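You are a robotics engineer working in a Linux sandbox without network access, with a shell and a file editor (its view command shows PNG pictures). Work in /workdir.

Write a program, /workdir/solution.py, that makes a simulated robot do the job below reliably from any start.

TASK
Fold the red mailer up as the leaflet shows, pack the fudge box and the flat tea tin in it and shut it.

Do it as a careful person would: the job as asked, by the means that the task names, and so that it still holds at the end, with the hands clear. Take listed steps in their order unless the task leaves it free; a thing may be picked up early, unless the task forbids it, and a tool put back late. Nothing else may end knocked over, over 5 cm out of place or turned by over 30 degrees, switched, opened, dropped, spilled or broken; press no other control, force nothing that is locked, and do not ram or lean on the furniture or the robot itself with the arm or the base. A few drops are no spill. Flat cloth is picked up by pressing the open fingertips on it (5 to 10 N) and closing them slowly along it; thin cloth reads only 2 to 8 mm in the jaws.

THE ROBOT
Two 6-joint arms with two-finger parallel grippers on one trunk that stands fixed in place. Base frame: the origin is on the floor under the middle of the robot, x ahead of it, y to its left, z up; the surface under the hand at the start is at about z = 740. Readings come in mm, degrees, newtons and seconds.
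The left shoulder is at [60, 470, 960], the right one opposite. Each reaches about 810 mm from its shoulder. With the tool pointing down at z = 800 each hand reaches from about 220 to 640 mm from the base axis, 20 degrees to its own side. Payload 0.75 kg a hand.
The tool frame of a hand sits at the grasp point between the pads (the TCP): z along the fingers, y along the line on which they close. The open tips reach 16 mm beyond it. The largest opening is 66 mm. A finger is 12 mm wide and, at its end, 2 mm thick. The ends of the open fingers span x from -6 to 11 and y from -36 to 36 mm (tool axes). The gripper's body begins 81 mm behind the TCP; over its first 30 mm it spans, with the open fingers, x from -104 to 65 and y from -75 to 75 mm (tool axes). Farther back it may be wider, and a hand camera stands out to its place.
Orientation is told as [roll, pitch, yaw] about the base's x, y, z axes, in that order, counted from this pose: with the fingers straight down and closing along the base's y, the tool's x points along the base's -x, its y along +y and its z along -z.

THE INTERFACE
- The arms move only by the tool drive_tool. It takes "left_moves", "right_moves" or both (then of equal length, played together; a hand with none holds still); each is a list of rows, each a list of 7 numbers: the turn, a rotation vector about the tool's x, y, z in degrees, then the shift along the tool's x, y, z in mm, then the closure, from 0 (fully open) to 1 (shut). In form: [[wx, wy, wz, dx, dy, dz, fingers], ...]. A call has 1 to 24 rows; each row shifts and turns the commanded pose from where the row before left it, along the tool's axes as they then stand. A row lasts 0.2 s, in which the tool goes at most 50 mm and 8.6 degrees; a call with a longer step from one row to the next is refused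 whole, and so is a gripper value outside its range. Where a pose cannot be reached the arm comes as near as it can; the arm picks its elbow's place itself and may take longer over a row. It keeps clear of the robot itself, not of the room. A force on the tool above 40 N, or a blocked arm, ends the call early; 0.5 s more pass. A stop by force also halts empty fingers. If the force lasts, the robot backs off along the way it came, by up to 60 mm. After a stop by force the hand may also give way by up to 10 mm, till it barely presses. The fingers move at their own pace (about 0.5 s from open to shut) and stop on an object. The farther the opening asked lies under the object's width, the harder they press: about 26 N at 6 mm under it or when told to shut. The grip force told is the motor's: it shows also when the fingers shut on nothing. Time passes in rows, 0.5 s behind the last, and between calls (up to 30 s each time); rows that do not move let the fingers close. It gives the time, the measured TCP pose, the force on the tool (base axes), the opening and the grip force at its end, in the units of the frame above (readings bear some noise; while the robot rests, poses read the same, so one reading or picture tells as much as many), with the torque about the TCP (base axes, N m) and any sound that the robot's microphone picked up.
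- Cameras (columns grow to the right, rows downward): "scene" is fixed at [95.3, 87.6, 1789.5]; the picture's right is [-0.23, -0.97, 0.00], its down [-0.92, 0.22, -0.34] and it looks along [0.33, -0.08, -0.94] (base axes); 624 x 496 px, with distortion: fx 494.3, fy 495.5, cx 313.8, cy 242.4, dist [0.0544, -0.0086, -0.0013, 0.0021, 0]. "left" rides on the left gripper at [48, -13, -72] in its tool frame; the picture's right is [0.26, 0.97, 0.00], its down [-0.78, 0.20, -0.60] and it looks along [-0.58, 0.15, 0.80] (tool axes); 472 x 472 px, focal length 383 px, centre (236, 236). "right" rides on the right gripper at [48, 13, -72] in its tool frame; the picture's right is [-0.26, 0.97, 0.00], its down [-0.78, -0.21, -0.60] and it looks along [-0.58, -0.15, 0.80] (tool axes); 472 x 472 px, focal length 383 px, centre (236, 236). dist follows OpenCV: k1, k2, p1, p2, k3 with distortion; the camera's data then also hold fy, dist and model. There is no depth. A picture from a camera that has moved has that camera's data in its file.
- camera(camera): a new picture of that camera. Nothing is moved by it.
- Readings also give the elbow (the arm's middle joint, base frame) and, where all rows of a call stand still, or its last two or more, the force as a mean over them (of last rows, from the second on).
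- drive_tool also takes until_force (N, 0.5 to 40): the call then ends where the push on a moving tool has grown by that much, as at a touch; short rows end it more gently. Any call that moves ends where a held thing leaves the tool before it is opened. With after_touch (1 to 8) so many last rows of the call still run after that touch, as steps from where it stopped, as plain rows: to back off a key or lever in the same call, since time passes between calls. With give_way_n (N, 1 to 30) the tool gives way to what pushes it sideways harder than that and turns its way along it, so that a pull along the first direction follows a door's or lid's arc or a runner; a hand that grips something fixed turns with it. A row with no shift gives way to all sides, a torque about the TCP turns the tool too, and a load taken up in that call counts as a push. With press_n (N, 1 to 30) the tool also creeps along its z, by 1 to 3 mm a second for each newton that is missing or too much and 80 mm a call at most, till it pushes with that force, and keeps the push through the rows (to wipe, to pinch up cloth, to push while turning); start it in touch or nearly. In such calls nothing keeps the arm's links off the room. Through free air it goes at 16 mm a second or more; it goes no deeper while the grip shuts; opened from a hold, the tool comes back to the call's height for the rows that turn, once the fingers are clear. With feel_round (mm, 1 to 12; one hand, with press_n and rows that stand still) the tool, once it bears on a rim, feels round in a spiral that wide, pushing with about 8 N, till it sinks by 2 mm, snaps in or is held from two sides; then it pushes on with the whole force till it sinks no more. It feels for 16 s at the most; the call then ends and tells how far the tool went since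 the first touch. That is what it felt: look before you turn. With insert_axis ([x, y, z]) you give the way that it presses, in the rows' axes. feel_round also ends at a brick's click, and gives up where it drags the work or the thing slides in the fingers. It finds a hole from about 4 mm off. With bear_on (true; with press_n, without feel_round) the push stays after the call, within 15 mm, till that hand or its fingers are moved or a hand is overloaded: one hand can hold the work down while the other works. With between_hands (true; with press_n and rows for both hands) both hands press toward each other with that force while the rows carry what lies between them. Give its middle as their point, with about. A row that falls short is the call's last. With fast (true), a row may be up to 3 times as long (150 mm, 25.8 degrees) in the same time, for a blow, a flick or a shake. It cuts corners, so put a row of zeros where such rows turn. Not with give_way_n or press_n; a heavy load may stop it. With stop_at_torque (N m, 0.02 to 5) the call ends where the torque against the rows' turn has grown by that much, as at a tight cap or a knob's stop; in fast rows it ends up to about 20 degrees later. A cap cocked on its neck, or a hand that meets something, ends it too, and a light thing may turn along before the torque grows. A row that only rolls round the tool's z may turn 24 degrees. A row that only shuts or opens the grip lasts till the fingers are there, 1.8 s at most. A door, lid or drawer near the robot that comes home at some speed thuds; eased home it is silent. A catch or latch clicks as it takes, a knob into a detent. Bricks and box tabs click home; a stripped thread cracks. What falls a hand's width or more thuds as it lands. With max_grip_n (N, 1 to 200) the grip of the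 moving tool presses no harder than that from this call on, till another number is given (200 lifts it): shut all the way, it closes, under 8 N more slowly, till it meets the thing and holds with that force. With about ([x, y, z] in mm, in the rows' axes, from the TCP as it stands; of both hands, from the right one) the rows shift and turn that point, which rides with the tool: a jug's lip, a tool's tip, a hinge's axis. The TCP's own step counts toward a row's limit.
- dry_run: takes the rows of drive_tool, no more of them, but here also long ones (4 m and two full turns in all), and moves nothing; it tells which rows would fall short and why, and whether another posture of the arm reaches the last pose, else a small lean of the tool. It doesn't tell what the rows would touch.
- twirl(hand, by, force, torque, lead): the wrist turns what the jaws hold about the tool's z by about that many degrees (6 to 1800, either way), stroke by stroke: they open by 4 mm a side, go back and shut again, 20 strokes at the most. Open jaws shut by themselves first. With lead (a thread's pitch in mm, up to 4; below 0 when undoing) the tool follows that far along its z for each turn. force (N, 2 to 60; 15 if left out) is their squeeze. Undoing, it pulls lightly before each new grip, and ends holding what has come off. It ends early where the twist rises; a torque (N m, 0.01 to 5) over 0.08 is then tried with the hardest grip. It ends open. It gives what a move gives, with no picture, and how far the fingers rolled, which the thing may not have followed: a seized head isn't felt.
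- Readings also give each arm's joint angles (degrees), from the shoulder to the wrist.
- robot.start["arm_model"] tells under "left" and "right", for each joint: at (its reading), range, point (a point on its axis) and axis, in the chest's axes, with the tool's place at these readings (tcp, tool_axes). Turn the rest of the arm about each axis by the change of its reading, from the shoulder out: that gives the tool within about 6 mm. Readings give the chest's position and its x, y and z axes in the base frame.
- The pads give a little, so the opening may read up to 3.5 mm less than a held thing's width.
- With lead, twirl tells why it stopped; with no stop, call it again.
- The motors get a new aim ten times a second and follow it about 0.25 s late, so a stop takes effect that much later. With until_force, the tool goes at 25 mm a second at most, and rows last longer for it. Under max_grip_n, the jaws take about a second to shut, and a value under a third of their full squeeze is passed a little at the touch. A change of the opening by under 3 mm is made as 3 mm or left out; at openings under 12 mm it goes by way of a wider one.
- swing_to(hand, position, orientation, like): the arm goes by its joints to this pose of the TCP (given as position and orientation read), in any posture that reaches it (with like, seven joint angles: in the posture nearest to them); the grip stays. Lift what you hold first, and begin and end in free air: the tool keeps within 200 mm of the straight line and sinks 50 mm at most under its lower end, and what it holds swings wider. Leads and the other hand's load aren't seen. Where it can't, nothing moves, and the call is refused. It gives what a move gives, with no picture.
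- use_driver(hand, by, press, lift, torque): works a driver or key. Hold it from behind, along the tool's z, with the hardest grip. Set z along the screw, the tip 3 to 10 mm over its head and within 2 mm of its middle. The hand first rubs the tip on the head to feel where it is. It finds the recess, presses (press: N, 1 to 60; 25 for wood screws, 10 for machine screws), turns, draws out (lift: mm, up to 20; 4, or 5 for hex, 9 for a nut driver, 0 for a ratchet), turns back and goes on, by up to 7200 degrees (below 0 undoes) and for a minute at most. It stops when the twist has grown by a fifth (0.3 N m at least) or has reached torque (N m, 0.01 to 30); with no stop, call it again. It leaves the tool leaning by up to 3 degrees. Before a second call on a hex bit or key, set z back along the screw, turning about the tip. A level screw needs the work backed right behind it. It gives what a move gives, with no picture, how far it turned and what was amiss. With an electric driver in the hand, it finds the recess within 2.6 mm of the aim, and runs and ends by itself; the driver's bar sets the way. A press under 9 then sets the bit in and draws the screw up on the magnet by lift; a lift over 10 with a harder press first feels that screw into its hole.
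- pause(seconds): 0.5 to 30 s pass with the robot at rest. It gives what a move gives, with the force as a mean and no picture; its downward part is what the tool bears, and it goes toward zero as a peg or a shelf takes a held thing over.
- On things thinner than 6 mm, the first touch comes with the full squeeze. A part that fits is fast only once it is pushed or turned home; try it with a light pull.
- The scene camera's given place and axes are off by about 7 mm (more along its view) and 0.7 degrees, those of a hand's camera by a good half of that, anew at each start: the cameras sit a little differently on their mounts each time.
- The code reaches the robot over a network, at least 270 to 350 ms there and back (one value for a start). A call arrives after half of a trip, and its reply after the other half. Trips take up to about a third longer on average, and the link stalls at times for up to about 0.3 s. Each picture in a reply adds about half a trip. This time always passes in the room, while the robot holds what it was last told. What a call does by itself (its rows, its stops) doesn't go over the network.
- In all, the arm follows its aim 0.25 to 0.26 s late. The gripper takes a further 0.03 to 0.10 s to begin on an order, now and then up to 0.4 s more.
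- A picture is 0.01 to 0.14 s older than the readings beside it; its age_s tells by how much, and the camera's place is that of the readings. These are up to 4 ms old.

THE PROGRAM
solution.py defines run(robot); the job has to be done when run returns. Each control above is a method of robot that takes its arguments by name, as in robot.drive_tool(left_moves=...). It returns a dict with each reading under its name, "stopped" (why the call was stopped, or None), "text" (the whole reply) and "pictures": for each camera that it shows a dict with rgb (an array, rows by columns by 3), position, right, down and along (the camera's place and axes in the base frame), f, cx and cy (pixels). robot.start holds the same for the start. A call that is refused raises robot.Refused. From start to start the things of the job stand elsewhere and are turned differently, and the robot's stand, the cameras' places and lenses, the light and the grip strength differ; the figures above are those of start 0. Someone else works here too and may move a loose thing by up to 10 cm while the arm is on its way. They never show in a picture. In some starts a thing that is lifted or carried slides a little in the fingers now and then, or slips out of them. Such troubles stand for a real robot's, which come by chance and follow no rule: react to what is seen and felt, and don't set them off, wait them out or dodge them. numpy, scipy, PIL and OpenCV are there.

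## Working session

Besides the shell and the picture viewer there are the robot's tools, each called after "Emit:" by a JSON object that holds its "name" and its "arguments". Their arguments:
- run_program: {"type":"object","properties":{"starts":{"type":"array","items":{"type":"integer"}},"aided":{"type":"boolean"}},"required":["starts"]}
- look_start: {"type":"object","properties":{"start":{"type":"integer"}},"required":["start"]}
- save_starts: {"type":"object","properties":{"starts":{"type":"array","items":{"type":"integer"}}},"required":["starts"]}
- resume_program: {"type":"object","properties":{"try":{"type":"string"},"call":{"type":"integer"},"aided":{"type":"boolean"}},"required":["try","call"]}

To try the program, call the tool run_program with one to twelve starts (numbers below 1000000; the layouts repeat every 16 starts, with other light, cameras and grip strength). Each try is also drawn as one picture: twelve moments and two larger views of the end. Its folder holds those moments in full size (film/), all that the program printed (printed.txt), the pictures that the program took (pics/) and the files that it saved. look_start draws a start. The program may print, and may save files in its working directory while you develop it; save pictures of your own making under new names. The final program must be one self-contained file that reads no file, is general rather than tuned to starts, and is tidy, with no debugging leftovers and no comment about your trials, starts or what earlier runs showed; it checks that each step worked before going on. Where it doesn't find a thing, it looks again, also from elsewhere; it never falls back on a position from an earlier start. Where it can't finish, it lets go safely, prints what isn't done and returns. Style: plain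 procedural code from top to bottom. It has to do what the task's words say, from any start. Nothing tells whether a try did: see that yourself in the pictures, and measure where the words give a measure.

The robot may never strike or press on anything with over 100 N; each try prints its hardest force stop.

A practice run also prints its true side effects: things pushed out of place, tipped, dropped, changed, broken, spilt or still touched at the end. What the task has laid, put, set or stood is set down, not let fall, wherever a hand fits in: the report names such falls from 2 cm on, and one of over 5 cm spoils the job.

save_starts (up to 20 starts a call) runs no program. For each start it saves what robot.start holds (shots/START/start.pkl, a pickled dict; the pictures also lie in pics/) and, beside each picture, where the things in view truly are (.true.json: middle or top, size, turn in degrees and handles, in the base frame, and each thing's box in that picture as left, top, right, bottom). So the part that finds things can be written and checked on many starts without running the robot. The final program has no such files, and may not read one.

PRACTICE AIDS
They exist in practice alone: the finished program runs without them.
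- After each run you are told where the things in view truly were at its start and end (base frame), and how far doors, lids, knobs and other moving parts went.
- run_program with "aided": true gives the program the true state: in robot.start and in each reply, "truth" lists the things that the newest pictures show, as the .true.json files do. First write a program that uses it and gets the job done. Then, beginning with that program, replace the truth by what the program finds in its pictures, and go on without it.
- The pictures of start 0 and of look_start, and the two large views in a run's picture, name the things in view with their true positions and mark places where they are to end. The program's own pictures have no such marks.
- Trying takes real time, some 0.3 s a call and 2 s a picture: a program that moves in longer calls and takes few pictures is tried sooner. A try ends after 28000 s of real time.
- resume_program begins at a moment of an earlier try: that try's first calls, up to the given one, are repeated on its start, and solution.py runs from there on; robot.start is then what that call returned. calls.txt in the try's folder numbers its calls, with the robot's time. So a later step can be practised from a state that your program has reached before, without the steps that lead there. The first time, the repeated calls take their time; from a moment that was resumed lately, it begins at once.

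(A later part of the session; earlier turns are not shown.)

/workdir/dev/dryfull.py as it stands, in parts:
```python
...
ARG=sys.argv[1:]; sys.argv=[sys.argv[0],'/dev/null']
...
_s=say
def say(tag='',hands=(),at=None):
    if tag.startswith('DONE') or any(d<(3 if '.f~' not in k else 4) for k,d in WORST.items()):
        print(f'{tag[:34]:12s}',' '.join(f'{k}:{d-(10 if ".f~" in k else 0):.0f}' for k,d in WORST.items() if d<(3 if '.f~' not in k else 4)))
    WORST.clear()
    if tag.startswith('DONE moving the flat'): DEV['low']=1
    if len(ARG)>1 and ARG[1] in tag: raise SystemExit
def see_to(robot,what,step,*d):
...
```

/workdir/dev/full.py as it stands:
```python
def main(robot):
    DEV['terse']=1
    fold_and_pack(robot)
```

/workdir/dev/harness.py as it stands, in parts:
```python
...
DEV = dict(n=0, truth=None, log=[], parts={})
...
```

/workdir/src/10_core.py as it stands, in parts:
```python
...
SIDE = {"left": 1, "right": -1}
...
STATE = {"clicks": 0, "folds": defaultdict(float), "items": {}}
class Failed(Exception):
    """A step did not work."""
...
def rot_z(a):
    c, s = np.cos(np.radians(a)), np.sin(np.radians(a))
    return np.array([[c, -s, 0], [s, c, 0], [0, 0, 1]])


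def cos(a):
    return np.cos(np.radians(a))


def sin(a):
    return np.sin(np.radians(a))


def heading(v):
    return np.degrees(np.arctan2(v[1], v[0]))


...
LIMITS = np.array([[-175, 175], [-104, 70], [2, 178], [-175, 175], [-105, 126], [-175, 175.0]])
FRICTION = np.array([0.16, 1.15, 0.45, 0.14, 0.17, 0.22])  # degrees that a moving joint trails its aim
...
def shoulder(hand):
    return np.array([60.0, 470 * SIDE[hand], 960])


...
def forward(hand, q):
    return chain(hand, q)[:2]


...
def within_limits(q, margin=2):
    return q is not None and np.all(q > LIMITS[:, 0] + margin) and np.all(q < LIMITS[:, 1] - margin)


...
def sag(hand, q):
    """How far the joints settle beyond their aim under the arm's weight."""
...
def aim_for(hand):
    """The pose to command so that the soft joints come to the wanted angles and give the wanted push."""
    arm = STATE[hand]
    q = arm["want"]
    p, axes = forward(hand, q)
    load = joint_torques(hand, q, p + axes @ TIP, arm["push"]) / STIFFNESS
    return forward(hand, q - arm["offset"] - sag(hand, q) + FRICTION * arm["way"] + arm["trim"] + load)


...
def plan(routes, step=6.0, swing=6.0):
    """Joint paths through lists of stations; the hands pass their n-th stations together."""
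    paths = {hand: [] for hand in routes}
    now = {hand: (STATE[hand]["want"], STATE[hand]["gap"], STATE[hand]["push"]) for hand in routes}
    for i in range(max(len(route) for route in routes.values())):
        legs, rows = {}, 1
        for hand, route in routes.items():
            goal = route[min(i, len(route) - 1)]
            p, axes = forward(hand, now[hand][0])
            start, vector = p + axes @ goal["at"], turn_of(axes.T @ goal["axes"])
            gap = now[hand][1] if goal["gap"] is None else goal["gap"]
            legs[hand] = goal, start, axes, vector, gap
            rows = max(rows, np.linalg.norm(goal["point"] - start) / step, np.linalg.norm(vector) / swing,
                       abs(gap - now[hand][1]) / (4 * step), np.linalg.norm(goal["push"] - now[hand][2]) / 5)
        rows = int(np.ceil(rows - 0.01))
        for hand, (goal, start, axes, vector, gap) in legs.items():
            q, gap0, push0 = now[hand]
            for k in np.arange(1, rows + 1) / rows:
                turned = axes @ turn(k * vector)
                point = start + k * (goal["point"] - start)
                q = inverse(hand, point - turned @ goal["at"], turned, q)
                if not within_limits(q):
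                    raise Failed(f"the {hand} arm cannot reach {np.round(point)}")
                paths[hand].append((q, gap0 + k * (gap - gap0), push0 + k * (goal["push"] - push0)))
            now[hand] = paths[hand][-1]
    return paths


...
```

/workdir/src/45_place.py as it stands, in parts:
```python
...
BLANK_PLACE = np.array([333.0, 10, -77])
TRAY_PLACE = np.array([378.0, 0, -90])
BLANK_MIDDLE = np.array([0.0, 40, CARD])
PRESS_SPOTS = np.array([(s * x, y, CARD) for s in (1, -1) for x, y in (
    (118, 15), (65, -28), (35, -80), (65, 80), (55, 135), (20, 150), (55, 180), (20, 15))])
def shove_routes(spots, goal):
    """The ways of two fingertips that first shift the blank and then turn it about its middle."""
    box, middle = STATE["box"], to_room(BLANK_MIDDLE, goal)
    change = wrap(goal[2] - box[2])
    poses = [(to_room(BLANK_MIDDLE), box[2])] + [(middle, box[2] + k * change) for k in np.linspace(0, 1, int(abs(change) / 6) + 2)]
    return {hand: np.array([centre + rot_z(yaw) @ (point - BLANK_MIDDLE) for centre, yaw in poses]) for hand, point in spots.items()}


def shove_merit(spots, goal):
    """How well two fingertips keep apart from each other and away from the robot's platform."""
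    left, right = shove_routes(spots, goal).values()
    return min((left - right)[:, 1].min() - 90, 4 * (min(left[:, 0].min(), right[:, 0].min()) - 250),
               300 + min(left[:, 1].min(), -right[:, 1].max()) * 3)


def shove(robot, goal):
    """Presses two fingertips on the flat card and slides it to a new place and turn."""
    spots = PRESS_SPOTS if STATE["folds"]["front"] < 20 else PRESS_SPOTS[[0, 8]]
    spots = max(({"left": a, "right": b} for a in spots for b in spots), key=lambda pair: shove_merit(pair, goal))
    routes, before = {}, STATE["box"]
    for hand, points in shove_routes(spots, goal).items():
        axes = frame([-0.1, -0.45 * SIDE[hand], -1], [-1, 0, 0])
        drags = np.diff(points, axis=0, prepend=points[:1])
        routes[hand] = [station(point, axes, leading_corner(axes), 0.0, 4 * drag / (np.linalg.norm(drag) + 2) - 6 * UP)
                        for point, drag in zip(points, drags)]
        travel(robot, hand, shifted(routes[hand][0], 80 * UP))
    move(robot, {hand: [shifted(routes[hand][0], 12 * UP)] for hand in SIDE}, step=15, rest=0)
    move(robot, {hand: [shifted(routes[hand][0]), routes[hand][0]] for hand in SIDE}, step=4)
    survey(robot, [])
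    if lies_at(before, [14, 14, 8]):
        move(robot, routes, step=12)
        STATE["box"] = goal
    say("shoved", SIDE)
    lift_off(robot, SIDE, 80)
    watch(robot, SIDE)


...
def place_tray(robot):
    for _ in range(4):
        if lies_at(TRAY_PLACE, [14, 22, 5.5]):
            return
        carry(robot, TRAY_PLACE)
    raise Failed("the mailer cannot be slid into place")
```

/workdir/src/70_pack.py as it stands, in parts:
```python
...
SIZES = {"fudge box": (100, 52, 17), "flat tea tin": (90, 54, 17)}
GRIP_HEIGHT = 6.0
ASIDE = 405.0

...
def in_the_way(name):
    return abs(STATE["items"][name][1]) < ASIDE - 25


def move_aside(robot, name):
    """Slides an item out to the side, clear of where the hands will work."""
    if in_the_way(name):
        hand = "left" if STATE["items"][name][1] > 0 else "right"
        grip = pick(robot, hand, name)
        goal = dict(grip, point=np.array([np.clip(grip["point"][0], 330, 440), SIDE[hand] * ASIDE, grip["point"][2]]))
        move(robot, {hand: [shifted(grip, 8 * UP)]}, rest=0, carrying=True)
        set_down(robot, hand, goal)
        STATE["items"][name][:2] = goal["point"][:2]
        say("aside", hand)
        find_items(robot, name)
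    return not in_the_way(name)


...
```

```bash
cd /workdir; python3 - <<'E'
import numpy as np
A=np.load('/tmp/low.npy'); A=A[(A[:,2]<740+27)]
for s in (1,-1):
    print(s,[(x,int((s*A[(A[:,0]>=x)&(A[:,0]<x+40)][:,1]).max()) if ((A[:,0]>=x)&(A[:,0]<x+40)).any() else 0) for x in range(200,600,40)])
E
for l in 0 1 2 3 4 5 6 7 8 9 10 11 12 14 15; do (timeout 200 python3 dev/dryfull.py $l "DONE standing the front" 2>&1 | grep -v "^DONE.*[a-z] $" | grep -v "^60 " | cut -c1-220 > /tmp/d$l.txt) & if (( l % 2 )); then wait; fi; done; wait; cat /tmp/d{0,1,2,3,4,5,6,7,8,9,10,11,12,14,15}.txt
```

```text
1 [(200, 0), (240, -96), (280, 425), (320, 453), (360, 320), (400, 232), (440, 237), (480, 233), (520, 221), (560, 0)]
-1 [(200, 0), (240, 231), (280, 428), (320, 441), (360, 422), (400, 408), (440, 237), (480, 233), (520, 221), (560, 0)]
layout 0 [405.  -6. 131.] {'fudge box': array([ 398.,  407., -116.]), 'flat tea tin': array([ 391., -290.,   57.])}
layout 1 [ 337.   51. -102.] {'fudge box': array([276., 298., -10.]), 'flat tea tin': array([ 333., -232.,   34.])}
layout 2 [398. -40. -17.] {'fudge box': array([325., 394.,  12.]), 'flat tea tin': array([ 418., -250.,   36.])}
shoved       r~leaflet:-14
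layout 3 [ 381.   89. -154.] {'fudge box': array([421., 300.,  -4.]), 'flat tea tin': array([ 393., -224.,   11.])}
FAILED the right arm cannot reach [ 389. -386.  754.]
layout 4 [342.  28. -88.] {'fudge box': array([315., 317.,  43.]), 'flat tea tin': array([ 387., -285., -154.])}
layout 5 [357.  87. -74.] {'fudge box': array([500., 326., 103.]), 'flat tea tin': array([ 343., -228.,  -18.])}
layout 6 [243.  26. -56.] {'fudge box': array([300., 352., -93.]), 'flat tea tin': array([ 224., -394.,  105.])}
layout 7 [391.  13.  27.] {'fudge box': array([254., 391., -82.]), 'flat tea tin': array([ 283., -297.,   84.])}
layout 8 [ 331.  123. -105.] {'fudge box': array([254., 383.,  62.]), 'flat tea tin': array([ 335., -294.,  162.])}
layout 9 [385. -31. -52.] {'fudge box': array([361., 351., 135.]), 'flat tea tin': array([ 343., -423., -158.])}
layout 10 [ 366.  -89. -137.] {'fudge box': array([296., 330., -81.]), 'flat tea tin': array([ 267., -403.,  108.])}
layout 11 [ 398.   80. -146.] {'fudge box': array([460., 338.,  59.]), 'flat tea tin': array([ 528., -287.,  -57.])}
above        r~leaflet:2
around       r~leaflet:-3
grip 2.0     r~leaflet:-3
aside        r~leaflet:-2
shoved       l~leaflet:-3
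layout 12 [ 372.  -49. -102.] {'fudge box': array([351., 414., 106.]), 'flat tea tin': array([ 360., -397.,  118.])}
layout 14 [ 375.   67. -101.] {'fudge box': array([428., 331.,   9.]), 'flat tea tin': array([ 418., -258.,  -52.])}
layout 15 [ 369.  -40. -163.] {'fudge box': array([ 386.,  332., -158.]), 'flat tea tin': array([ 349., -436.,  -16.])}
FAILED the left arm cannot reach [486. -20. 823.]
```

```bash
cd /workdir; cat > /tmp/p.py <<'E'
s=open('src/45_place.py').read()
a=s.index('def shove_merit'); b=s.index('def shove(')
s=s[:a]+'''def shove_merit(spots, goal):
    """How well two fingertips keep apart, within easy reach, and clear of the robot's platform and the leaflet."""
    routes = shove_routes(spots, goal)
    both = np.vstack(list(routes.values()))
    reach = max(np.linalg.norm((points - shoulder(hand))[:, :2], axis=1).max() for hand, points in routes.items())
    return min((routes["left"] - routes["right"])[:, 1].min() - 90, 4 * (both[:, 0].min() - 250), 4 * (485 - both[:, 0].max()),
               3 * (610 - reach))


'''+s[b:]
open('src/45_place.py','w').write(s)
s=open('src/70_pack.py').read()
s=s.replace('''        goal = dict(grip, point=np.array([np.clip(grip["point"][0], 330, 440), SIDE[hand] * ASIDE, grip["point"][2]]))
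''','''        point = np.array([np.clip(grip["point"][0], 330, 440), SIDE[hand] * ASIDE, grip["point"][2]])
        swing = heading(point - shoulder(hand)) - heading(grip["point"] - shoulder(hand))
        goal = dict(grip, point=point, axes=rot_z(swing) @ grip["axes"])
''')
open('src/70_pack.py','w').write(s)
s=open('dev/dryfull.py').read()
s=s.replace("    if len(ARG)>1 and","    if tag.startswith('DONE rolling the left'): DEV['low']=0\n    if len(ARG)>1 and")
s=s.replace("def say(tag","_sh=shove\ndef shove(robot,goal):\n    spots=max(({'left': a, 'right': b} for a in PRESS_SPOTS for b in PRESS_SPOTS), key=lambda pair: shove_merit(pair, goal)); print('  shove',goal,spots['left'][:2],spots['right'][:2],round(shove_merit(spots,goal))); _sh(robot,goal)\ndef say(tag")
open('dev/dryfull.py','w').write(s)
E
python3 /tmp/p.py
(python3 dev/dryfull.py 13 xx 13 20 5 > /tmp/da.txt; python3 dev/dryfull.py 13 xx 13 -20 -5 > /tmp/dc.txt) & (python3 dev/dryfull.py 13 xx -13 -20 5 > /tmp/db.txt;python3 dev/dryfull.py 13 xx -13 20 -5 > /tmp/dd.txt ); wait;  python3 dev/dryfull.py 13 > /tmp/d13.txt; for f in a b c d; do echo == $f; grep -vxFf /tmp/d13.txt /tmp/d$f.txt | grep -v "r.f~right inner\|l.f~left inner\|rail~.* inner" | cut -c1-200; done
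python3 - <<'E'
import numpy as np
A=np.load('/tmp/low.npy'); A=A[(A[:,2]<740+27)]
for s in (1,-1):
    print(s,[(x,int((s*A[(A[:,0]>=x)&(A[:,0]<x+40)][:,1]).max()) if ((A[:,0]>=x)&(A[:,0]<x+40)).any() else 0) for x in range(200,600,40)])
E
for l in 0 1 2 3 5 6 7 8 9 10 11 15; do (timeout 200 python3 dev/dryfull.py $l "DONE standing the front" 2>&1 | grep -v "^DONE.*[a-z] $" | grep -v "^60 " | cut -c1-220 |sed 's/{.*//' > /tmp/d$l.txt) & if (( l % 2 )); then wait; fi; done; wait; cat /tmp/d{0,1,2,3,5,6,7,8,9,10,11,15}.txt
```

```text
== a
  shove [340.1  22.  -72. ] [-118.   15.] [118.  15.] 134
back 158.0   r~leaflet:2 r.f~right front ear:-10
== b
  shove [325.9  -2.  -72. ] [-118.   15.] [118.  15.] 134
front 158.0  l~plat:2
FAILED the right arm cannot reach [ 349. -109.  811.]
== c
  shove [340.1  -2.  -82. ] [-118.   15.] [118.  15.] 142
back 158.0   l~leaflet:2 l.f~left front ear:-9
shut (0, 38, -10) 31 30.5770244782 l~reach:-0
== d
  shove [325.9  22.  -82. ] [-118.   15.] [118.  15.] 142
front 158.0  r~plat:2
FAILED the left arm cannot reach [349. 109. 811.]
1 [(200, 0), (240, -96), (280, 229), (320, 234), (360, 320), (400, 232), (440, 237), (480, 233), (520, 221), (560, 0)]
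-1 [(200, 0), (240, 231), (280, 230), (320, 249), (360, 320), (400, 232), (440, 237), (480, 233), (520, 221), (560, 0)]
layout 0 [405.  -6. 131.] 
  shove [ 353.8   54.6 -153. ] [ 35. -80.] [-20. 150.] 90
  shove [333.  10. -77.] [-118.   15.] [65. 80.] 51
layout 1 [ 337.   51. -102.] 
  shove [333.  10. -77.] [-118.   15.] [118.  15.] 140
layout 2 [398. -40. -17.] 
  shove [333.  10. -77.] [-55. 135.] [ 65. -28.] 64
layout 3 [ 381.   89. -154.] 
  shove [333.  10. -77.] [-65. -28.] [118.  15.] 20
layout 5 [357.  87. -74.] 
  shove [333.  10. -77.] [-118.   15.] [118.  15.] 136
layout 6 [243.  26. -56.] 
  shove [333.  10. -77.] [-55. 135.] [118.  15.] 106
layout 7 [391.  13.  27.] 
  shove [355.1 -17.3 -25. ] [-20. 150.] [-35. -80.] 112
  shove [333.  10. -77.] [-55. 135.] [118.  15.] 67
layout 8 [ 331.  123. -105.] 
  shove [333.  10. -77.] [-118.   15.] [118.  15.] 138
layout 9 [385. -31. -52.] 
  shove [333.  10. -77.] [-118.   15.] [ 65. -28.] 81
layout 10 [ 366.  -89. -137.] 
  shove [333.  10. -77.] [-65. -28.] [118.  15.] 40
layout 11 [ 398.   80. -146.] 
above        r~leaflet:2
around       r~leaflet:-3
grip 2.0     r~leaflet:-3
aside        r~leaflet:-2
  shove [333.  10. -77.] [-65. -28.] [118.  15.] 41
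layout 15 [ 369.  -40. -163.] 
  shove [ 337.3   39.  -120. ] [-35. -80.] [ 55. 135.] 95
  shove [333.  10. -77.] [-118.   15.] [118.  15.] 114
```

```bash
cd /workdir; python3 - <<'E'
import numpy as np
A=np.load('/tmp/low.npy'); B=A[(np.abs(A[:,1])>255)]
for y in range(255,400,15):
    C=B[(np.abs(B[:,1])>=y)&(np.abs(B[:,1])<y+15)]
    if len(C): print(y,C[:,2].min()-740,C[:,0].min(),C[:,0].max())
E
sed -i 's/    if len(ARG)>1 and ARG/    pass\n    if len(ARG)>1 and ARG/; s/except Failed as e: print(.FAILED.,e)/except Failed as e: print("FAILED",e,traceback.format_exc()[-700:],STATE["left"]["want"],STATE["right"]["want"])/' dev/dryfull.py; python3 dev/dryfull.py 13 xx -13 -20 5 | tail -22 | cut -c1-160
```

```text
255 25.401971744045795 362.3404800935643 373.4344020673805
270 27.05675424759761 366.5593971778304 391.98223813565494
285 28.104740301786705 389.3207739032509 391.98223813565477
300 27.104740301786705 321.6156034554768 391.98223813565494
315 26.104740301786705 321.61560345547684 395.2323417543725
back 158.0   r.f~right front ear:-10
DONE folding the right ears in r.f~right back ear:-10
front 158.0  l~plat:2
back 158.0   l.f~left front ear:-9
DONE folding the left ears in l.f~left back ear:-10
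lifted       r.f~right inner:-7
at           r.f~right inner:-11
roll 3 gap 17.5 r.f~right inner:-9
FAILED the right arm cannot reach [ 349. -109.  811.] Traceback (most recent call last):
  File "/workdir/dev/dryfull.py", line 49, in <module>
    try: fold_and_pack(Fake())
         ~~~~~~~~~~~~~^^^^^^^^
  File "<string>", line 1547, in fold_and_pack
  File "/workdir/dev/dryfull.py", line 35, in see_to
    step(robot,*d); say('DONE '+what)
    ~~~~^^^^^^^^^^
  File "<string>", line 1208, in roll_side
  File "<string>", line 1170, in pinch_side
  File "<string>", line 336, in move
  File "<string>", line 329, in plan
Failed: the right arm cannot reach [ 349. -109.  811.]
 [ 56.3  33.   99.2  24.1  28.6 131.9] [  41.5   22.6  111.9   33.6   33.9 -170.2]
```

```bash
cd /workdir; cat > /tmp/p.py <<'E'
s=open('src/70_pack.py').read()
s=s.replace("ASIDE = 405.0","ASIDE = 385.0")
s=s.replace('''    return abs(STATE["items"][name][1]) < ASIDE - 25
''','''    _, y, yaw = STATE["items"][name]
    return abs(y) - np.abs([sin(yaw), cos(yaw)]) @ SIZES[name][:2] / 2 < 285
''')
open('src/70_pack.py','w').write(s)
s=open('src/45_place.py').read()
s=s.replace("TRAY_PLACE, [14, 22, 5.5]","TRAY_PLACE, [12, 17, 4]").replace("TRAY_PLACE = np.array([378.0,","TRAY_PLACE = np.array([380.0,")
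open('src/45_place.py','w').write(s)
s=open('src/10_core.py').read()
s=s.replace('''    return q is not None and np.all(q > LIMITS[:, 0] + margin) and np.all(q < LIMITS[:, 1] - margin)
''','''    return q is not None and np.all(q > LIMITS[:, 0] + margin) and np.all(q < LIMITS[:, 1] - margin)
''')
s=s.replace('''    return forward(hand, q - arm["offset"] - sag(hand, q) + FRICTION * arm["way"] + arm["trim"] + load)
''','''    aim = q - arm["offset"] - sag(hand, q) + FRICTION * arm["way"] + arm["trim"] + load
    return forward(hand, np.clip(aim, LIMITS[:, 0] + 1, LIMITS[:, 1] - 1))
''')
s=s.replace('''                if not within_limits(q):
                    raise Failed(f"the {hand} arm cannot reach {np.round(point)}")''','''                if not within_limits(q, -3):
                    raise Failed(f"the {hand} arm cannot reach {np.round(point)}")''')
open('src/10_core.py','w').write(s)
E
python3 /tmp/p.py; dev/b.sh dev/full.py; python3 dev/dryfull.py 13 xx -12 -17 4 | grep -i "fail\|lim\|plat"
```

```text
built
```

Emit:
{"name": "run_program", "arguments": {"starts": [0,6,14], "aided": true}}

```text
start 0: the program ran to its end; ended at 1224 s after 442 calls; force stops 2, the hardest at 41 N; side effects: none; picture: runs/050_start0/film.png
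truly, at the start (base frame, mm): red mailer middle [405.0, -6.0, 741.0], turned 131.0 degrees; fudge box middle [398.0, 407.0, 748.0], turned -116.0 degrees; red mailer inside top [402.0, -9.0, 743.0], turned 131.0 degrees; flat tea tin middle [391.0, -290.0, 748.0], turned 57.0 degrees; red mailer back wall middle [344.0, -59.0, 741.0], turned to -0.0 degrees (shut 90.0, open 0.0); red mailer lid middle [285.0, -110.0, 741.0], turned to -0.0 degrees (shut 90.0, open 0.0); red mailer left back ear middle [416.0, -139.0, 741.0], turned to 0.0 degrees (shut 90.0, open 0.0); red mailer left lid wing middle [348.0, -185.0, 741.0], turned to 0.0 degrees (shut 90.0, open 0.0); red mailer tuck flap middle [228.0, -159.0, 741.0], turned to -0.0 degrees (shut 90.0, open 0.0); red mailer right lid wing middle [220.0, -36.0, 741.0], turned to 0.0 degrees (shut 90.0, open 0.0); red mailer right back ear middle [275.0, 24.0, 741.0], turned to 0.0 degrees (shut 90.0, open 0.0); red mailer left outer wall middle [482.0, -95.0, 741.0], turned to -0.0 degrees (shut 90.0, open 0.0); red mailer left wall top middle [503.0, -119.0, 741.0], turned to -0.0 degrees (shut 90.0, open 0.0); red mailer right outer wall middle [328.0, 83.0, 741.0], turned to -0.0 degrees (shut 90.0, open 0.0); red mailer front wall middle [466.0, 47.0, 741.0], turned to 0.0 degrees (shut 90.0, open 0.0); red mailer left inner wall middle [524.0, -143.0, 741.0], turned to -0.0 degrees (shut 90.0, open 0.0)
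truly, at the end (base frame, mm): red mailer middle [413.0, -250.0, 769.0], turned -152.0 degrees; fudge box middle [398.0, 407.0, 748.0], turned -116.0 degrees; red mailer inside top [415.0, -254.0, 768.0], turned -152.0 degrees; flat tea tin middle [385.0, -391.0, 748.0], turned 42.0 degrees; red mailer right inner wall middle [341.0, -329.0, 824.0], turned to 66.8 degrees (shut 90.0, open 0.0); red mailer right front ear middle [331.0, -280.0, 814.0], turned to 85.8 degrees (shut 90.0, open 0.0); red mailer front wall middle [397.0, -220.0, 823.0], turned to 78.1 degrees (shut 90.0, open 0.0); red mailer right wall top middle [315.0, -332.0, 810.0], turned to 32.6 degrees (shut 90.0, open 0.0); red mailer right outer wall middle [325.0, -311.0, 788.0], turned to 51.0 degrees (shut 90.0, open 0.0); red mailer right lid wing middle [392.0, -418.0, 795.0], turned to -1.2 degrees (shut 90.0, open 0.0); red mailer left front ear middle [483.0, -198.0, 815.0], turned to 87.6 degrees (shut 90.0, open 0.0); red mailer lid middle [478.0, -371.0, 795.0], turned to -1.3 degrees (shut 90.0, open 0.0); red mailer tuck flap middle [509.0, -429.0, 832.0], turned to 0.3 degrees (shut 90.0, open 0.0); red mailer back wall middle [446.0, -311.0, 756.0], turned to 62.4 degrees (shut 90.0, open 0.0); red mailer left back ear middle [517.0, -258.0, 775.0], turned to 84.2 degrees (shut 90.0, open 0.0); red mailer left lid wing middle [565.0, -325.0, 796.0], turned to 0.3 degrees (shut 90.0, open 0.0)
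truly, parts that move: red mailer back wall turns from 90 (shut) to 0 (open) degrees: -0 at the start, -0.1 to 143.5 on the way, 62.4 at the end; red mailer lid turns from 90 (shut) to 0 (open) degrees: -0 at the start, -1.3 to 0.2 on the way, -1.3 at the end; red mailer left back ear turns from 90 (shut) to 0 (open) degrees: 0 at the start, -2.6 to 161.7 on the way, 84.2 at the end; red mailer left lid wing turns from 90 (shut) to 0 (open) degrees: 0 at the start, 0 to 0.5 on the way, 0.3 at the end; red mailer tuck flap turns from 90 (shut) to 0 (open) degrees: -0 at the start, -0 to 0.5 on the way, 0.3 at the end; red mailer right lid wing turns from 90 (shut) to 0 (open) degrees: 0 at the start, -1.4 to 1.4 on the way, -1.2 at the end; red mailer right back ear turns from 90 (shut) to 0 (open) degrees: 0 at the start, -30.2 to 162.8 on the way, 84.9 at the end; red mailer left outer wall turns from 90 (shut) to 0 (open) degrees: -0 at the start, -0 to 3.1 on the way, 0.9 at the end
| B=75 F=78 Rin=73 box 387 -7 741 yaw -91 tilt 0
[409 1146s] hold l:[-42.6 -52.6  38.9] e[-0.6 -1.1 -2.6] F[ 0. -1. 16.] | B=72 F=90 Rin=73 box 385 -9 742 yaw -92 tilt 0
[414 1157s] at r:[135.1 -25.6  52.5] e[-0.9 -1.6 -0.5] F[ 2. -1. -0.] | B=72 F=89 Rin=73 Rout=51 Rtop=23 box 385 -9 742 yaw -92 tilt 0
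[415 1159s] roll 2 gap 18.0 r:[113.  -24.6  64.4] e[-0.5 -0.6 -1.6] F[ 2. -3.  1.] | B=72 F=89 Rin=73 Rout=60 Rtop=23 box 385 -9 742 yaw -92 tilt 0
[416 1161s] roll 3 gap 18.0 r:[ 97.2 -24.7  69.9] e[ 0.2 -0.7 -0.6] F[ 3. -2.  1.] | B=72 F=89 Rin=73 Rout=65 Rtop=23 box 385 -9 742 yaw -92 tilt 0
[417 1163s] roll 4 gap 17.7 r:[ 81.7 -21.4  75.2] e[-2.3  2.6  4.2] F[ 4. -2.  6.] | B=72 F=89 Rin=73 Rout=80 Rtop=23 box 385 -9 741 yaw -92 tilt 0
[418 1165s] roll 5 gap 17.0 r:[ 70.6 -21.3  75.7] e[-6.9  2.7  9.2] F[ 3.  0. 15.] | B=72 F=89 Rin=73 Rtop=32 box 385 -9 741 yaw -92 tilt 0
[419 1166s] roll 6 gap 16.7 r:[ 67.6 -21.4  74.5] e[-6.9  2.6 14.5] F[ 4. -2. 20.] | B=72 F=89 Rin=73 Rtop=53 box 385 -9 741 yaw -92 tilt 0
[420 1168s] roll 7 gap 16.3 r:[ 66.9 -21.3  74. ] e[-7.6  2.7 20. ] F[ 3. -2. 27.] | B=72 F=89 Rbe=98 Rfe=101 Rin=69 Rtop=60 box 385 -9 741 yaw -92 tilt 0
[421 1169s] roll 8 gap 16.7 r:[ 65.2 -20.9  72. ] e[-9.3  1.5 25. ] F[  7. -10.  30.] | B=72 F=89 Rbe=99 Rfe=107 Rin=58 Rtop=63 box 385 -9 741 yaw -92 tilt 0
   !! 422 stopped in row 5 (right hand): the force on the tool passed its limit at 41 N (the readings are from after the stop); the commanded pose is now the me
Trying again: rolling the right side wall in, since a move was stopped (stopped in row 5 (right hand): the force on the tool passed its limit at 41 N (the readings are from after the stop); the commanded pose is now the measured one).
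[435 1210s] grip r:[ 37.  -60.   35.2] e[ 5.  -0.  -6.4] F[ 1. -0.  1.] | B=62 F=78 Rin=67 Rout=51 Rtop=33 box 413 -250 769 yaw -152 tilt 32
Trying again: rolling the right side wall in, since the right hand has missed the front wall.
Traceback (most recent call last):
  File "solution.py", line 1597, in run
    try: main(Spy(robot))
         ~~~~^^^^^^^^^^^^
  File "solution.py", line 1673, in main
    fold_and_pack(robot)
    ~~~~~~~~~~~~~^^^^^^^
  File "solution.py", line 1549, in fold_and_pack
    see_to(robot, f"rolling the {hand} side wall in", roll_side, hand)
    ~~~~~~^^^^^^^^^^^^^^^^^^^^^^^^^^^^^^^^^^^^^^^^^^^^^^^^^^^^^^^^^^^^
  File "solution.py", line 1534, in see_to
    raise Failed(what)
<run_path>.Failed: rolling the right side wall in

start 6: the program ran to its end; ended at 1165 s after 413 calls; force stops 1, the hardest at 40 N; side effects: none; picture: runs/050_start6/film.png
truly, at the start (base frame, mm): red mailer middle [243.0, 26.0, 741.0], turned -56.0 degrees; fudge box middle [300.0, 352.0, 748.0], turned -93.0 degrees; red mailer inside top [247.0, 28.0, 743.0], turned -56.0 degrees; flat tea tin middle [224.0, -394.0, 748.0], turned 105.0 degrees; red mailer left lid wing middle [322.0, 196.0, 741.0], turned to 0.0 degrees (shut 90.0, open 0.0); red mailer right inner wall middle [343.0, -125.0, 741.0], turned to -0.0 degrees (shut 90.0, open 0.0); red mailer right wall top middle [326.0, -99.0, 741.0], turned to -0.0 degrees (shut 90.0, open 0.0); red mailer tuck flap middle [439.0, 155.0, 741.0], turned to -0.0 degrees (shut 90.0, open 0.0); red mailer right outer wall middle [308.0, -72.0, 741.0], turned to -0.0 degrees (shut 90.0, open 0.0); red mailer lid middle [376.0, 114.0, 741.0], turned to -0.0 degrees (shut 90.0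, open 0.0); red mailer right front ear middle [237.0, -107.0, 741.0], turned to -0.0 degrees (shut 90.0, open 0.0); red mailer left back ear middle [250.0, 159.0, 741.0], turned to 0.0 degrees (shut 90.0, open 0.0); red mailer right back ear middle [368.0, -20.0, 741.0], turned to 0.0 degrees (shut 90.0, open 0.0); red mailer back wall middle [310.0, 70.0, 741.0], turned to -0.0 degrees (shut 90.0, open 0.0); red mailer right lid wing middle [431.0, 32.0, 741.0], turned to 0.0 degrees (shut 90.0, open 0.0); red mailer front wall middle [176.0, -18.0, 741.0], turned to 0.0 degrees (shut 90.0, open 0.0)
truly, at the end (base frame, mm): red mailer middle [383.0, -12.0, 741.0], turned -93.0 degrees; fudge box middle [300.0, 352.0, 748.0], turned -93.0 degrees; red mailer inside top [387.0, -13.0, 743.0], turned -93.0 degrees; flat tea tin middle [224.0, -394.0, 748.0], turned 105.0 degrees; red mailer right wall top middle [376.0, -136.0, 790.0], turned to 45.4 degrees (shut 90.0, open 0.0); red mailer right lid wing middle [484.0, -117.0, 834.0], turned to 0.3 degrees (shut 90.0, open 0.0); red mailer right inner wall middle [378.0, -108.0, 799.0], turned to 72.0 degrees (shut 90.0, open 0.0); red mailer left inner wall middle [394.0, 169.0, 743.0], turned to 0.2 degrees (shut 90.0, open 0.0); red mailer left lid wing middle [496.0, 79.0, 834.0], turned to 0.1 degrees (shut 90.0, open 0.0); red mailer right outer wall middle [377.0, -119.0, 764.0], turned to 51.5 degrees (shut 90.0, open 0.0); red mailer left wall top middle [392.0, 137.0, 742.0], turned to 0.4 degrees (shut 90.0, open 0.0); red mailer right front ear middle [343.0, -96.0, 773.0], turned to 88.1 degrees (shut 90.0, open 0.0); red mailer right back ear middle [425.0, -97.0, 777.0], turned to 97.6 degrees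 (shut 90.0, open 0.0); red mailer left front ear middle [354.0, 75.0, 773.0], turned to 88.3 degrees (shut 90.0, open 0.0); red mailer left outer wall middle [391.0, 105.0, 742.0], turned to 0.6 degrees (shut 90.0, open 0.0); red mailer left back ear middle [435.0, 72.0, 777.0], turned to 84.0 degrees (shut 90.0, open 0.0)
truly, parts that move: red mailer left lid wing turns from 90 (shut) to 0 (open) degrees: 0 at the start, 0 to 0.2 on the way, 0.1 at the end; red mailer right inner wall turns from 90 (shut) to 0 (open) degrees: -0 at the start, -0 to 124 on the way, 72 at the end; red mailer right wall top turns from 90 (shut) to 0 (open) degrees: -0 at the start, -0 to 99.6 on the way, 45.4 at the end; red mailer tuck flap turns from 90 (shut) to 0 (open) degrees: -0 at the start, -0 to 0.5 on the way, 0.3 at the end; red mailer right outer wall turns from 90 (shut) to 0 (open) degrees: -0 at the start, -0 to 91.3 on the way, 51.5 at the end; red mailer lid turns from 90 (shut) to 0 (open) degrees: -0 at the start, -0.4 to 0.2 on the way, -0.4 at the end; red mailer right front ear turns from 90 (shut) to 0 (open) degrees: -0 at the start, -20.9 to 169.2 on the way, 88.1 at the end; red mailer left back ear turns from 90 (shut) to 0 (open) degrees: 0 at the start, -2.1 to 159.3 on the way, 84 at the end
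5.7] F[ 6. -5. 28.] | B=78 F=90 Rbe=153 Rfe=98 Rin=50 Rout=74 Rtop=66 box 384 -6 741 yaw -91 tilt 0
[392 1115s] roll 8 gap 16.8 r:[ 66.8 -24.1  67.6] e[-7.7 -1.6 20.6] F[  9. -12.  30.] | B=78 F=90 Rbe=153 Rfe=99 Rin=50 Rout=74 Rtop=66 box 384 -6 741 yaw -91 tilt 0
[393 1117s] roll 9 gap 22.8 r:[ 54.9 -19.   65. ] e[-14.1  -1.5  32. ] F[  9. -14.  33.] | B=78 F=90 Rbe=154 Rfe=103 Rin=51 Rout=75 Rtop=66 box 384 -6 741 yaw -91 tilt 0
[394 1119s] roll 10 gap 25.7 r:[ 40.7 -13.1  60.5] e[-24.3  -1.5  44.5] F[  6. -15.  35.] | B=80 F=92 Rbe=165 Rfe=117 Rin=58 Rout=81 Rtop=60 box 384 -6 741 yaw -91 tilt 0
[395 1121s] roll 11 gap 0.0 r:[59.3 -9.7 52.9] e[-25.2   1.9  36.9] F[-8. -4. 21.] | B=63 F=92 Rbe=155 Rfe=114 Rtop=28 box 384 -6 741 yaw -91 tilt 0
[396 1122s] shut 0.0 r:[61.  -9.7 51.8] e[-23.5   1.9  35.8] F[-8. -3. 20.] | B=58 F=91 Rbe=153 Rfe=108 Rin=99 Rtop=28 box 384 -6 741 yaw -91 tilt 0
[397 1124s] light 0.0 26.6 r:[ 67.5 -10.3  40.9] e[-17.    1.3  24.9] F[-9.  0. 10.] | B=58 F=91 Rbe=157 Rin=118 Rtop=31 box 384 -6 742 yaw -91 tilt 0
[398 1125s] slide 0.0 26.8 r:[ 66.2 -10.3  38.1] e[-18.3   0.6  24.1] F[-6. -4. 25.] | B=58 F=90 Rbe=160 Rtop=63 box 384 -7 741 yaw -91 tilt 0
[399 1127s] slide 0.0 26.3 r:[ 65.1 -10.   36. ] e[-19.4  -0.1  25. ] F[-7. -5. 29.] | B=58 F=90 Rbe=162 Rin=70 Rtop=80 box 384 -7 741 yaw -91 tilt 0
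[400 1129s] slide 0.0 26.6 r:[ 64.3 -10.1  34.4] e[-20.2  -0.9  25.4] F[-7. -4. 32.] | B=58 F=90 Rbe=164 Rin=57 box 384 -7 741 yaw -91 tilt 0
[403 1136s] above r:[83.4 -7.6 68.5] e[ 2.4 -1.6 -3.5] F[-0. -0.  1.] | B=58 F=90 Rbe=98 Rin=73 Rout=52 Rtop=42 box 379 -13 742 yaw -92 tilt 0
[404 1139s] pressed r:[79.9 -7.3 65. ] e[-1.1 -1.3  3. ] F[-0. -2. 17.] | B=59 F=90 Rbe=103 Rin=72 Rout=54 Rtop=45 box 379 -13 741 yaw -92 tilt 0
[405 1141s] rolled r:[ 83.   -6.5 118.1] e[ 2.  -0.5 -3.9] F[-0. -0. -1.] | B=59 F=90 Rbe=98 Rin=72 Rout=52 Rtop=45 box 379 -13 742 yaw -92 tilt 0
Trying again: rolling the right side wall in.
Traceback (most recent call last):
  File "solution.py", line 1597, in run
    try: main(Spy(robot))
         ~~~~^^^^^^^^^^^^
  File "solution.py", line 1673, in main
    fold_and_pack(robot)
    ~~~~~~~~~~~~~^^^^^^^
  File "solution.py", line 1549, in fold_and_pack
    see_to(robot, f"rolling the {hand} side wall in", roll_side, hand)
    ~~~~~~^^^^^^^^^^^^^^^^^^^^^^^^^^^^^^^^^^^^^^^^^^^^^^^^^^^^^^^^^^^^
  File "solution.py", line 1534, in see_to
    raise Failed(what)
<run_path>.Failed: rolling the right side wall in

start 14: the program ran to its end; ended at 1169 s after 418 calls; force stops 2, the hardest at 40 N; side effects: none; picture: runs/050_start14/film.png
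truly, at the start (base frame, mm): red mailer middle [375.0, 67.0, 741.0], turned -101.0 degrees; fudge box middle [428.0, 331.0, 748.0], turned 9.0 degrees; red mailer inside top [379.0, 67.0, 743.0], turned -101.0 degrees; flat tea tin middle [418.0, -258.0, 748.0], turned -52.0 degrees; red mailer right wall top middle [347.0, -80.0, 741.0], turned to -0.0 degrees (shut 90.0, open 0.0); red mailer right outer wall middle [353.0, -48.0, 741.0], turned to -0.0 degrees (shut 90.0, open 0.0); red mailer right inner wall middle [341.0, -111.0, 741.0], turned to -0.0 degrees (shut 90.0, open 0.0); red mailer right front ear middle [277.0, -24.0, 741.0], turned to -0.0 degrees (shut 90.0, open 0.0); red mailer right back ear middle [433.0, -53.0, 741.0], turned to 0.0 degrees (shut 90.0, open 0.0); red mailer front wall middle [296.0, 82.0, 741.0], turned to 0.0 degrees (shut 90.0, open 0.0); red mailer right lid wing middle [514.0, -59.0, 741.0], turned to 0.0 degrees (shut 90.0, open 0.0); red mailer back wall middle [454.0, 52.0, 741.0], turned to -0.0 degrees (shut 90.0, open 0.0); red mailer left front ear middle [317.0, 188.0, 741.0], turned to -0.0 degrees (shut 90.0, open 0.0); red mailer left wall top middle [403.0, 215.0, 741.0], turned to -0.0 degrees (shut 90.0, open 0.0); red mailer left inner wall middle [408.0, 246.0, 741.0], turned to -0.0 degrees (shut 90.0, open 0.0); red mailer left outer wall middle [397.0, 183.0, 741.0], turned to -0.0 degrees (shut 90.0, open 0.0)
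truly, at the end (base frame, mm): red mailer middle [386.0, -1.0, 741.0], turned -92.0 degrees; fudge box middle [428.0, 331.0, 748.0], turned 9.0 degrees; red mailer inside top [390.0, -1.0, 743.0], turned -92.0 degrees; flat tea tin middle [419.0, -381.0, 748.0], turned -68.0 degrees; red mailer right wall top middle [381.0, -124.0, 791.0], turned to 54.0 degrees (shut 90.0, open 0.0); red mailer right lid wing middle [479.0, -103.0, 840.0], turned to -0.3 degrees (shut 90.0, open 0.0); red mailer right inner wall middle [383.0, -96.0, 800.0], turned to 60.1 degrees (shut 90.0, open 0.0); red mailer left lid wing middle [487.0, 93.0, 840.0], turned to 0.1 degrees (shut 90.0, open 0.0); red mailer left inner wall middle [393.0, 180.0, 742.0], turned to 0.2 degrees (shut 90.0, open 0.0); red mailer left wall top middle [392.0, 149.0, 742.0], turned to 0.3 degrees (shut 90.0, open 0.0); red mailer right outer wall middle [382.0, -107.0, 764.0], turned to 51.8 degrees (shut 90.0, open 0.0); red mailer right front ear middle [348.0, -86.0, 773.0], turned to 86.4 degrees (shut 90.0, open 0.0); red mailer left front ear middle [354.0, 86.0, 773.0], turned to 87.0 degrees (shut 90.0, open 0.0); red mailer right back ear middle [426.0, -84.0, 776.0], turned to 99.6 degrees (shut 90.0, open 0.0); red mailer left back ear middle [433.0, 87.0, 776.0], turned to 76.9 degrees (shut 90.0, open 0.0); red mailer left outer wall middle [391.0, 116.0, 742.0], turned to 0.3 degrees (shut 90.0, open 0.0)
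truly, parts that move: red mailer right wall top turns from 90 (shut) to 0 (open) degrees: -0 at the start, -0 to 99.1 on the way, 54 at the end; red mailer right outer wall turns from 90 (shut) to 0 (open) degrees: -0 at the start, -0 to 90.8 on the way, 51.8 at the end; red mailer right inner wall turns from 90 (shut) to 0 (open) degrees: -0 at the start, -0.1 to 124.4 on the way, 60.1 at the end; red mailer right front ear turns from 90 (shut) to 0 (open) degrees: -0 at the start, -18.7 to 167.8 on the way, 86.4 at the end; red mailer right back ear turns from 90 (shut) to 0 (open) degrees: 0 at the start, -30.1 to 169.7 on the way, 99.6 at the end; red mailer front wall turns from 90 (shut) to 0 (open) degrees: 0 at the start, 0 to 140.9 on the way, 78 at the end; red mailer right lid wing turns from 90 (shut) to 0 (open) degrees: 0 at the start, -0.3 to 1.2 on the way, -0.3 at the end; red mailer back wall turns from 90 (shut) to 0 (open) degrees: -0 at the start, -0 to 143.5 on the way, 65.2 at the end
tilt 1
[395 1115s] hold l:[-43.  -51.9  36.2] e[-1.  -0.4 -5.3] F[-1. -1. 15.] | B=72 F=90 Lbe=77 Rbe=98 Rin=68 box 388 -1 742 yaw -88 tilt 0
[399 1124s] at r:[136.7 -25.4  49.5] e[ 0.7 -1.4 -3.5] F[ 3. -3.  1.] | B=72 F=90 Lbe=77 Rbe=98 Rin=68 Rout=50 Rtop=39 box 388 -1 742 yaw -88 tilt 0
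[400 1127s] roll 2 gap 17.3 r:[114.7 -25.   61.8] e[ 1.2 -1.  -4.2] F[ 3. -3. -0.] | B=72 F=90 Lbe=77 Rbe=98 Rin=68 Rout=52 Rtop=39 box 388 -1 742 yaw -88 tilt 0
[401 1129s] roll 3 gap 17.3 r:[ 98.3 -24.6  67. ] e[ 1.3 -0.6 -3.5] F[ 4. -4.  2.] | B=72 F=90 Lbe=77 Rbe=98 Rin=68 Rout=55 Rtop=40 box 388 -1 741 yaw -88 tilt 0
[402 1131s] roll 4 gap 17.0 r:[ 82.8 -23.6  72. ] e[-1.2  0.4  1. ] F[ 4. -6.  8.] | B=73 F=90 Lbe=77 Rbe=121 Rin=66 Rout=69 Rtop=48 box 388 -1 741 yaw -88 tilt 0
[403 1132s] roll 5 gap 16.5 r:[ 73.6 -23.5  71.7] e[-3.9  0.5  5.2] F[ 6. -3. 15.] | B=76 F=90 Lbe=77 Rbe=143 Rin=47 Rout=76 Rtop=65 box 388 -1 741 yaw -88 tilt 0
[404 1134s] roll 6 gap 15.9 r:[ 68.8 -23.4  70.2] e[-5.7  0.6 10.2] F[ 4. -4. 18.] | B=77 F=90 Lbe=77 Rbe=154 Rin=34 Rout=80 Rtop=78 box 388 -1 741 yaw -88 tilt 0
[405 1135s] roll 7 gap 15.7 r:[ 66.5 -23.5  69.1] e[-8.   0.5 15.1] F[ 4. -4. 26.] | B=77 F=90 Lbe=77 Rbe=159 Rin=25 Rout=82 box 388 -1 741 yaw -88 tilt 0
[406 1137s] roll 8 gap 15.9 r:[ 65.3 -23.2  67.3] e[-9.2 -0.7 20.3] F[  6. -10.  30.] | B=77 F=90 Lbe=77 Rbe=159 Rin=25 Rout=82 box 388 -1 741 yaw -88 tilt 0
[407 1139s] roll 9 gap 22.1 r:[ 51.6 -19.9  56.9] e[-17.4  -2.3  23.9] F[  1. -10.  25.] | B=71 F=90 Lbe=77 Rbe=167 Rin=42 Rtop=99 box 389 0 741 yaw -88 tilt 0
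   !! 408 stopped in row 6 (right hand): the force on the tool passed its limit at 40 N (the readings are from after the stop); the commanded pose is now the me
Trying again: rolling the right side wall in, since a move was stopped (stopped in row 6 (right hand): the force on the tool passed its limit at 40 N (the readings are from after the stop); the commanded pose is now the measured one).
Traceback (most recent call last):
  File "solution.py", line 1597, in run
    try: main(Spy(robot))
         ~~~~^^^^^^^^^^^^
  File "solution.py", line 1673, in main
    fold_and_pack(robot)
    ~~~~~~~~~~~~~^^^^^^^
  File "solution.py", line 1549, in fold_and_pack
    see_to(robot, f"rolling the {hand} side wall in", roll_side, hand)
    ~~~~~~^^^^^^^^^^^^^^^^^^^^^^^^^^^^^^^^^^^^^^^^^^^^^^^^^^^^^^^^^^^^
  File "solution.py", line 1534, in see_to
    raise Failed(what)
<run_path>.Failed: rolling the right side wall in
```

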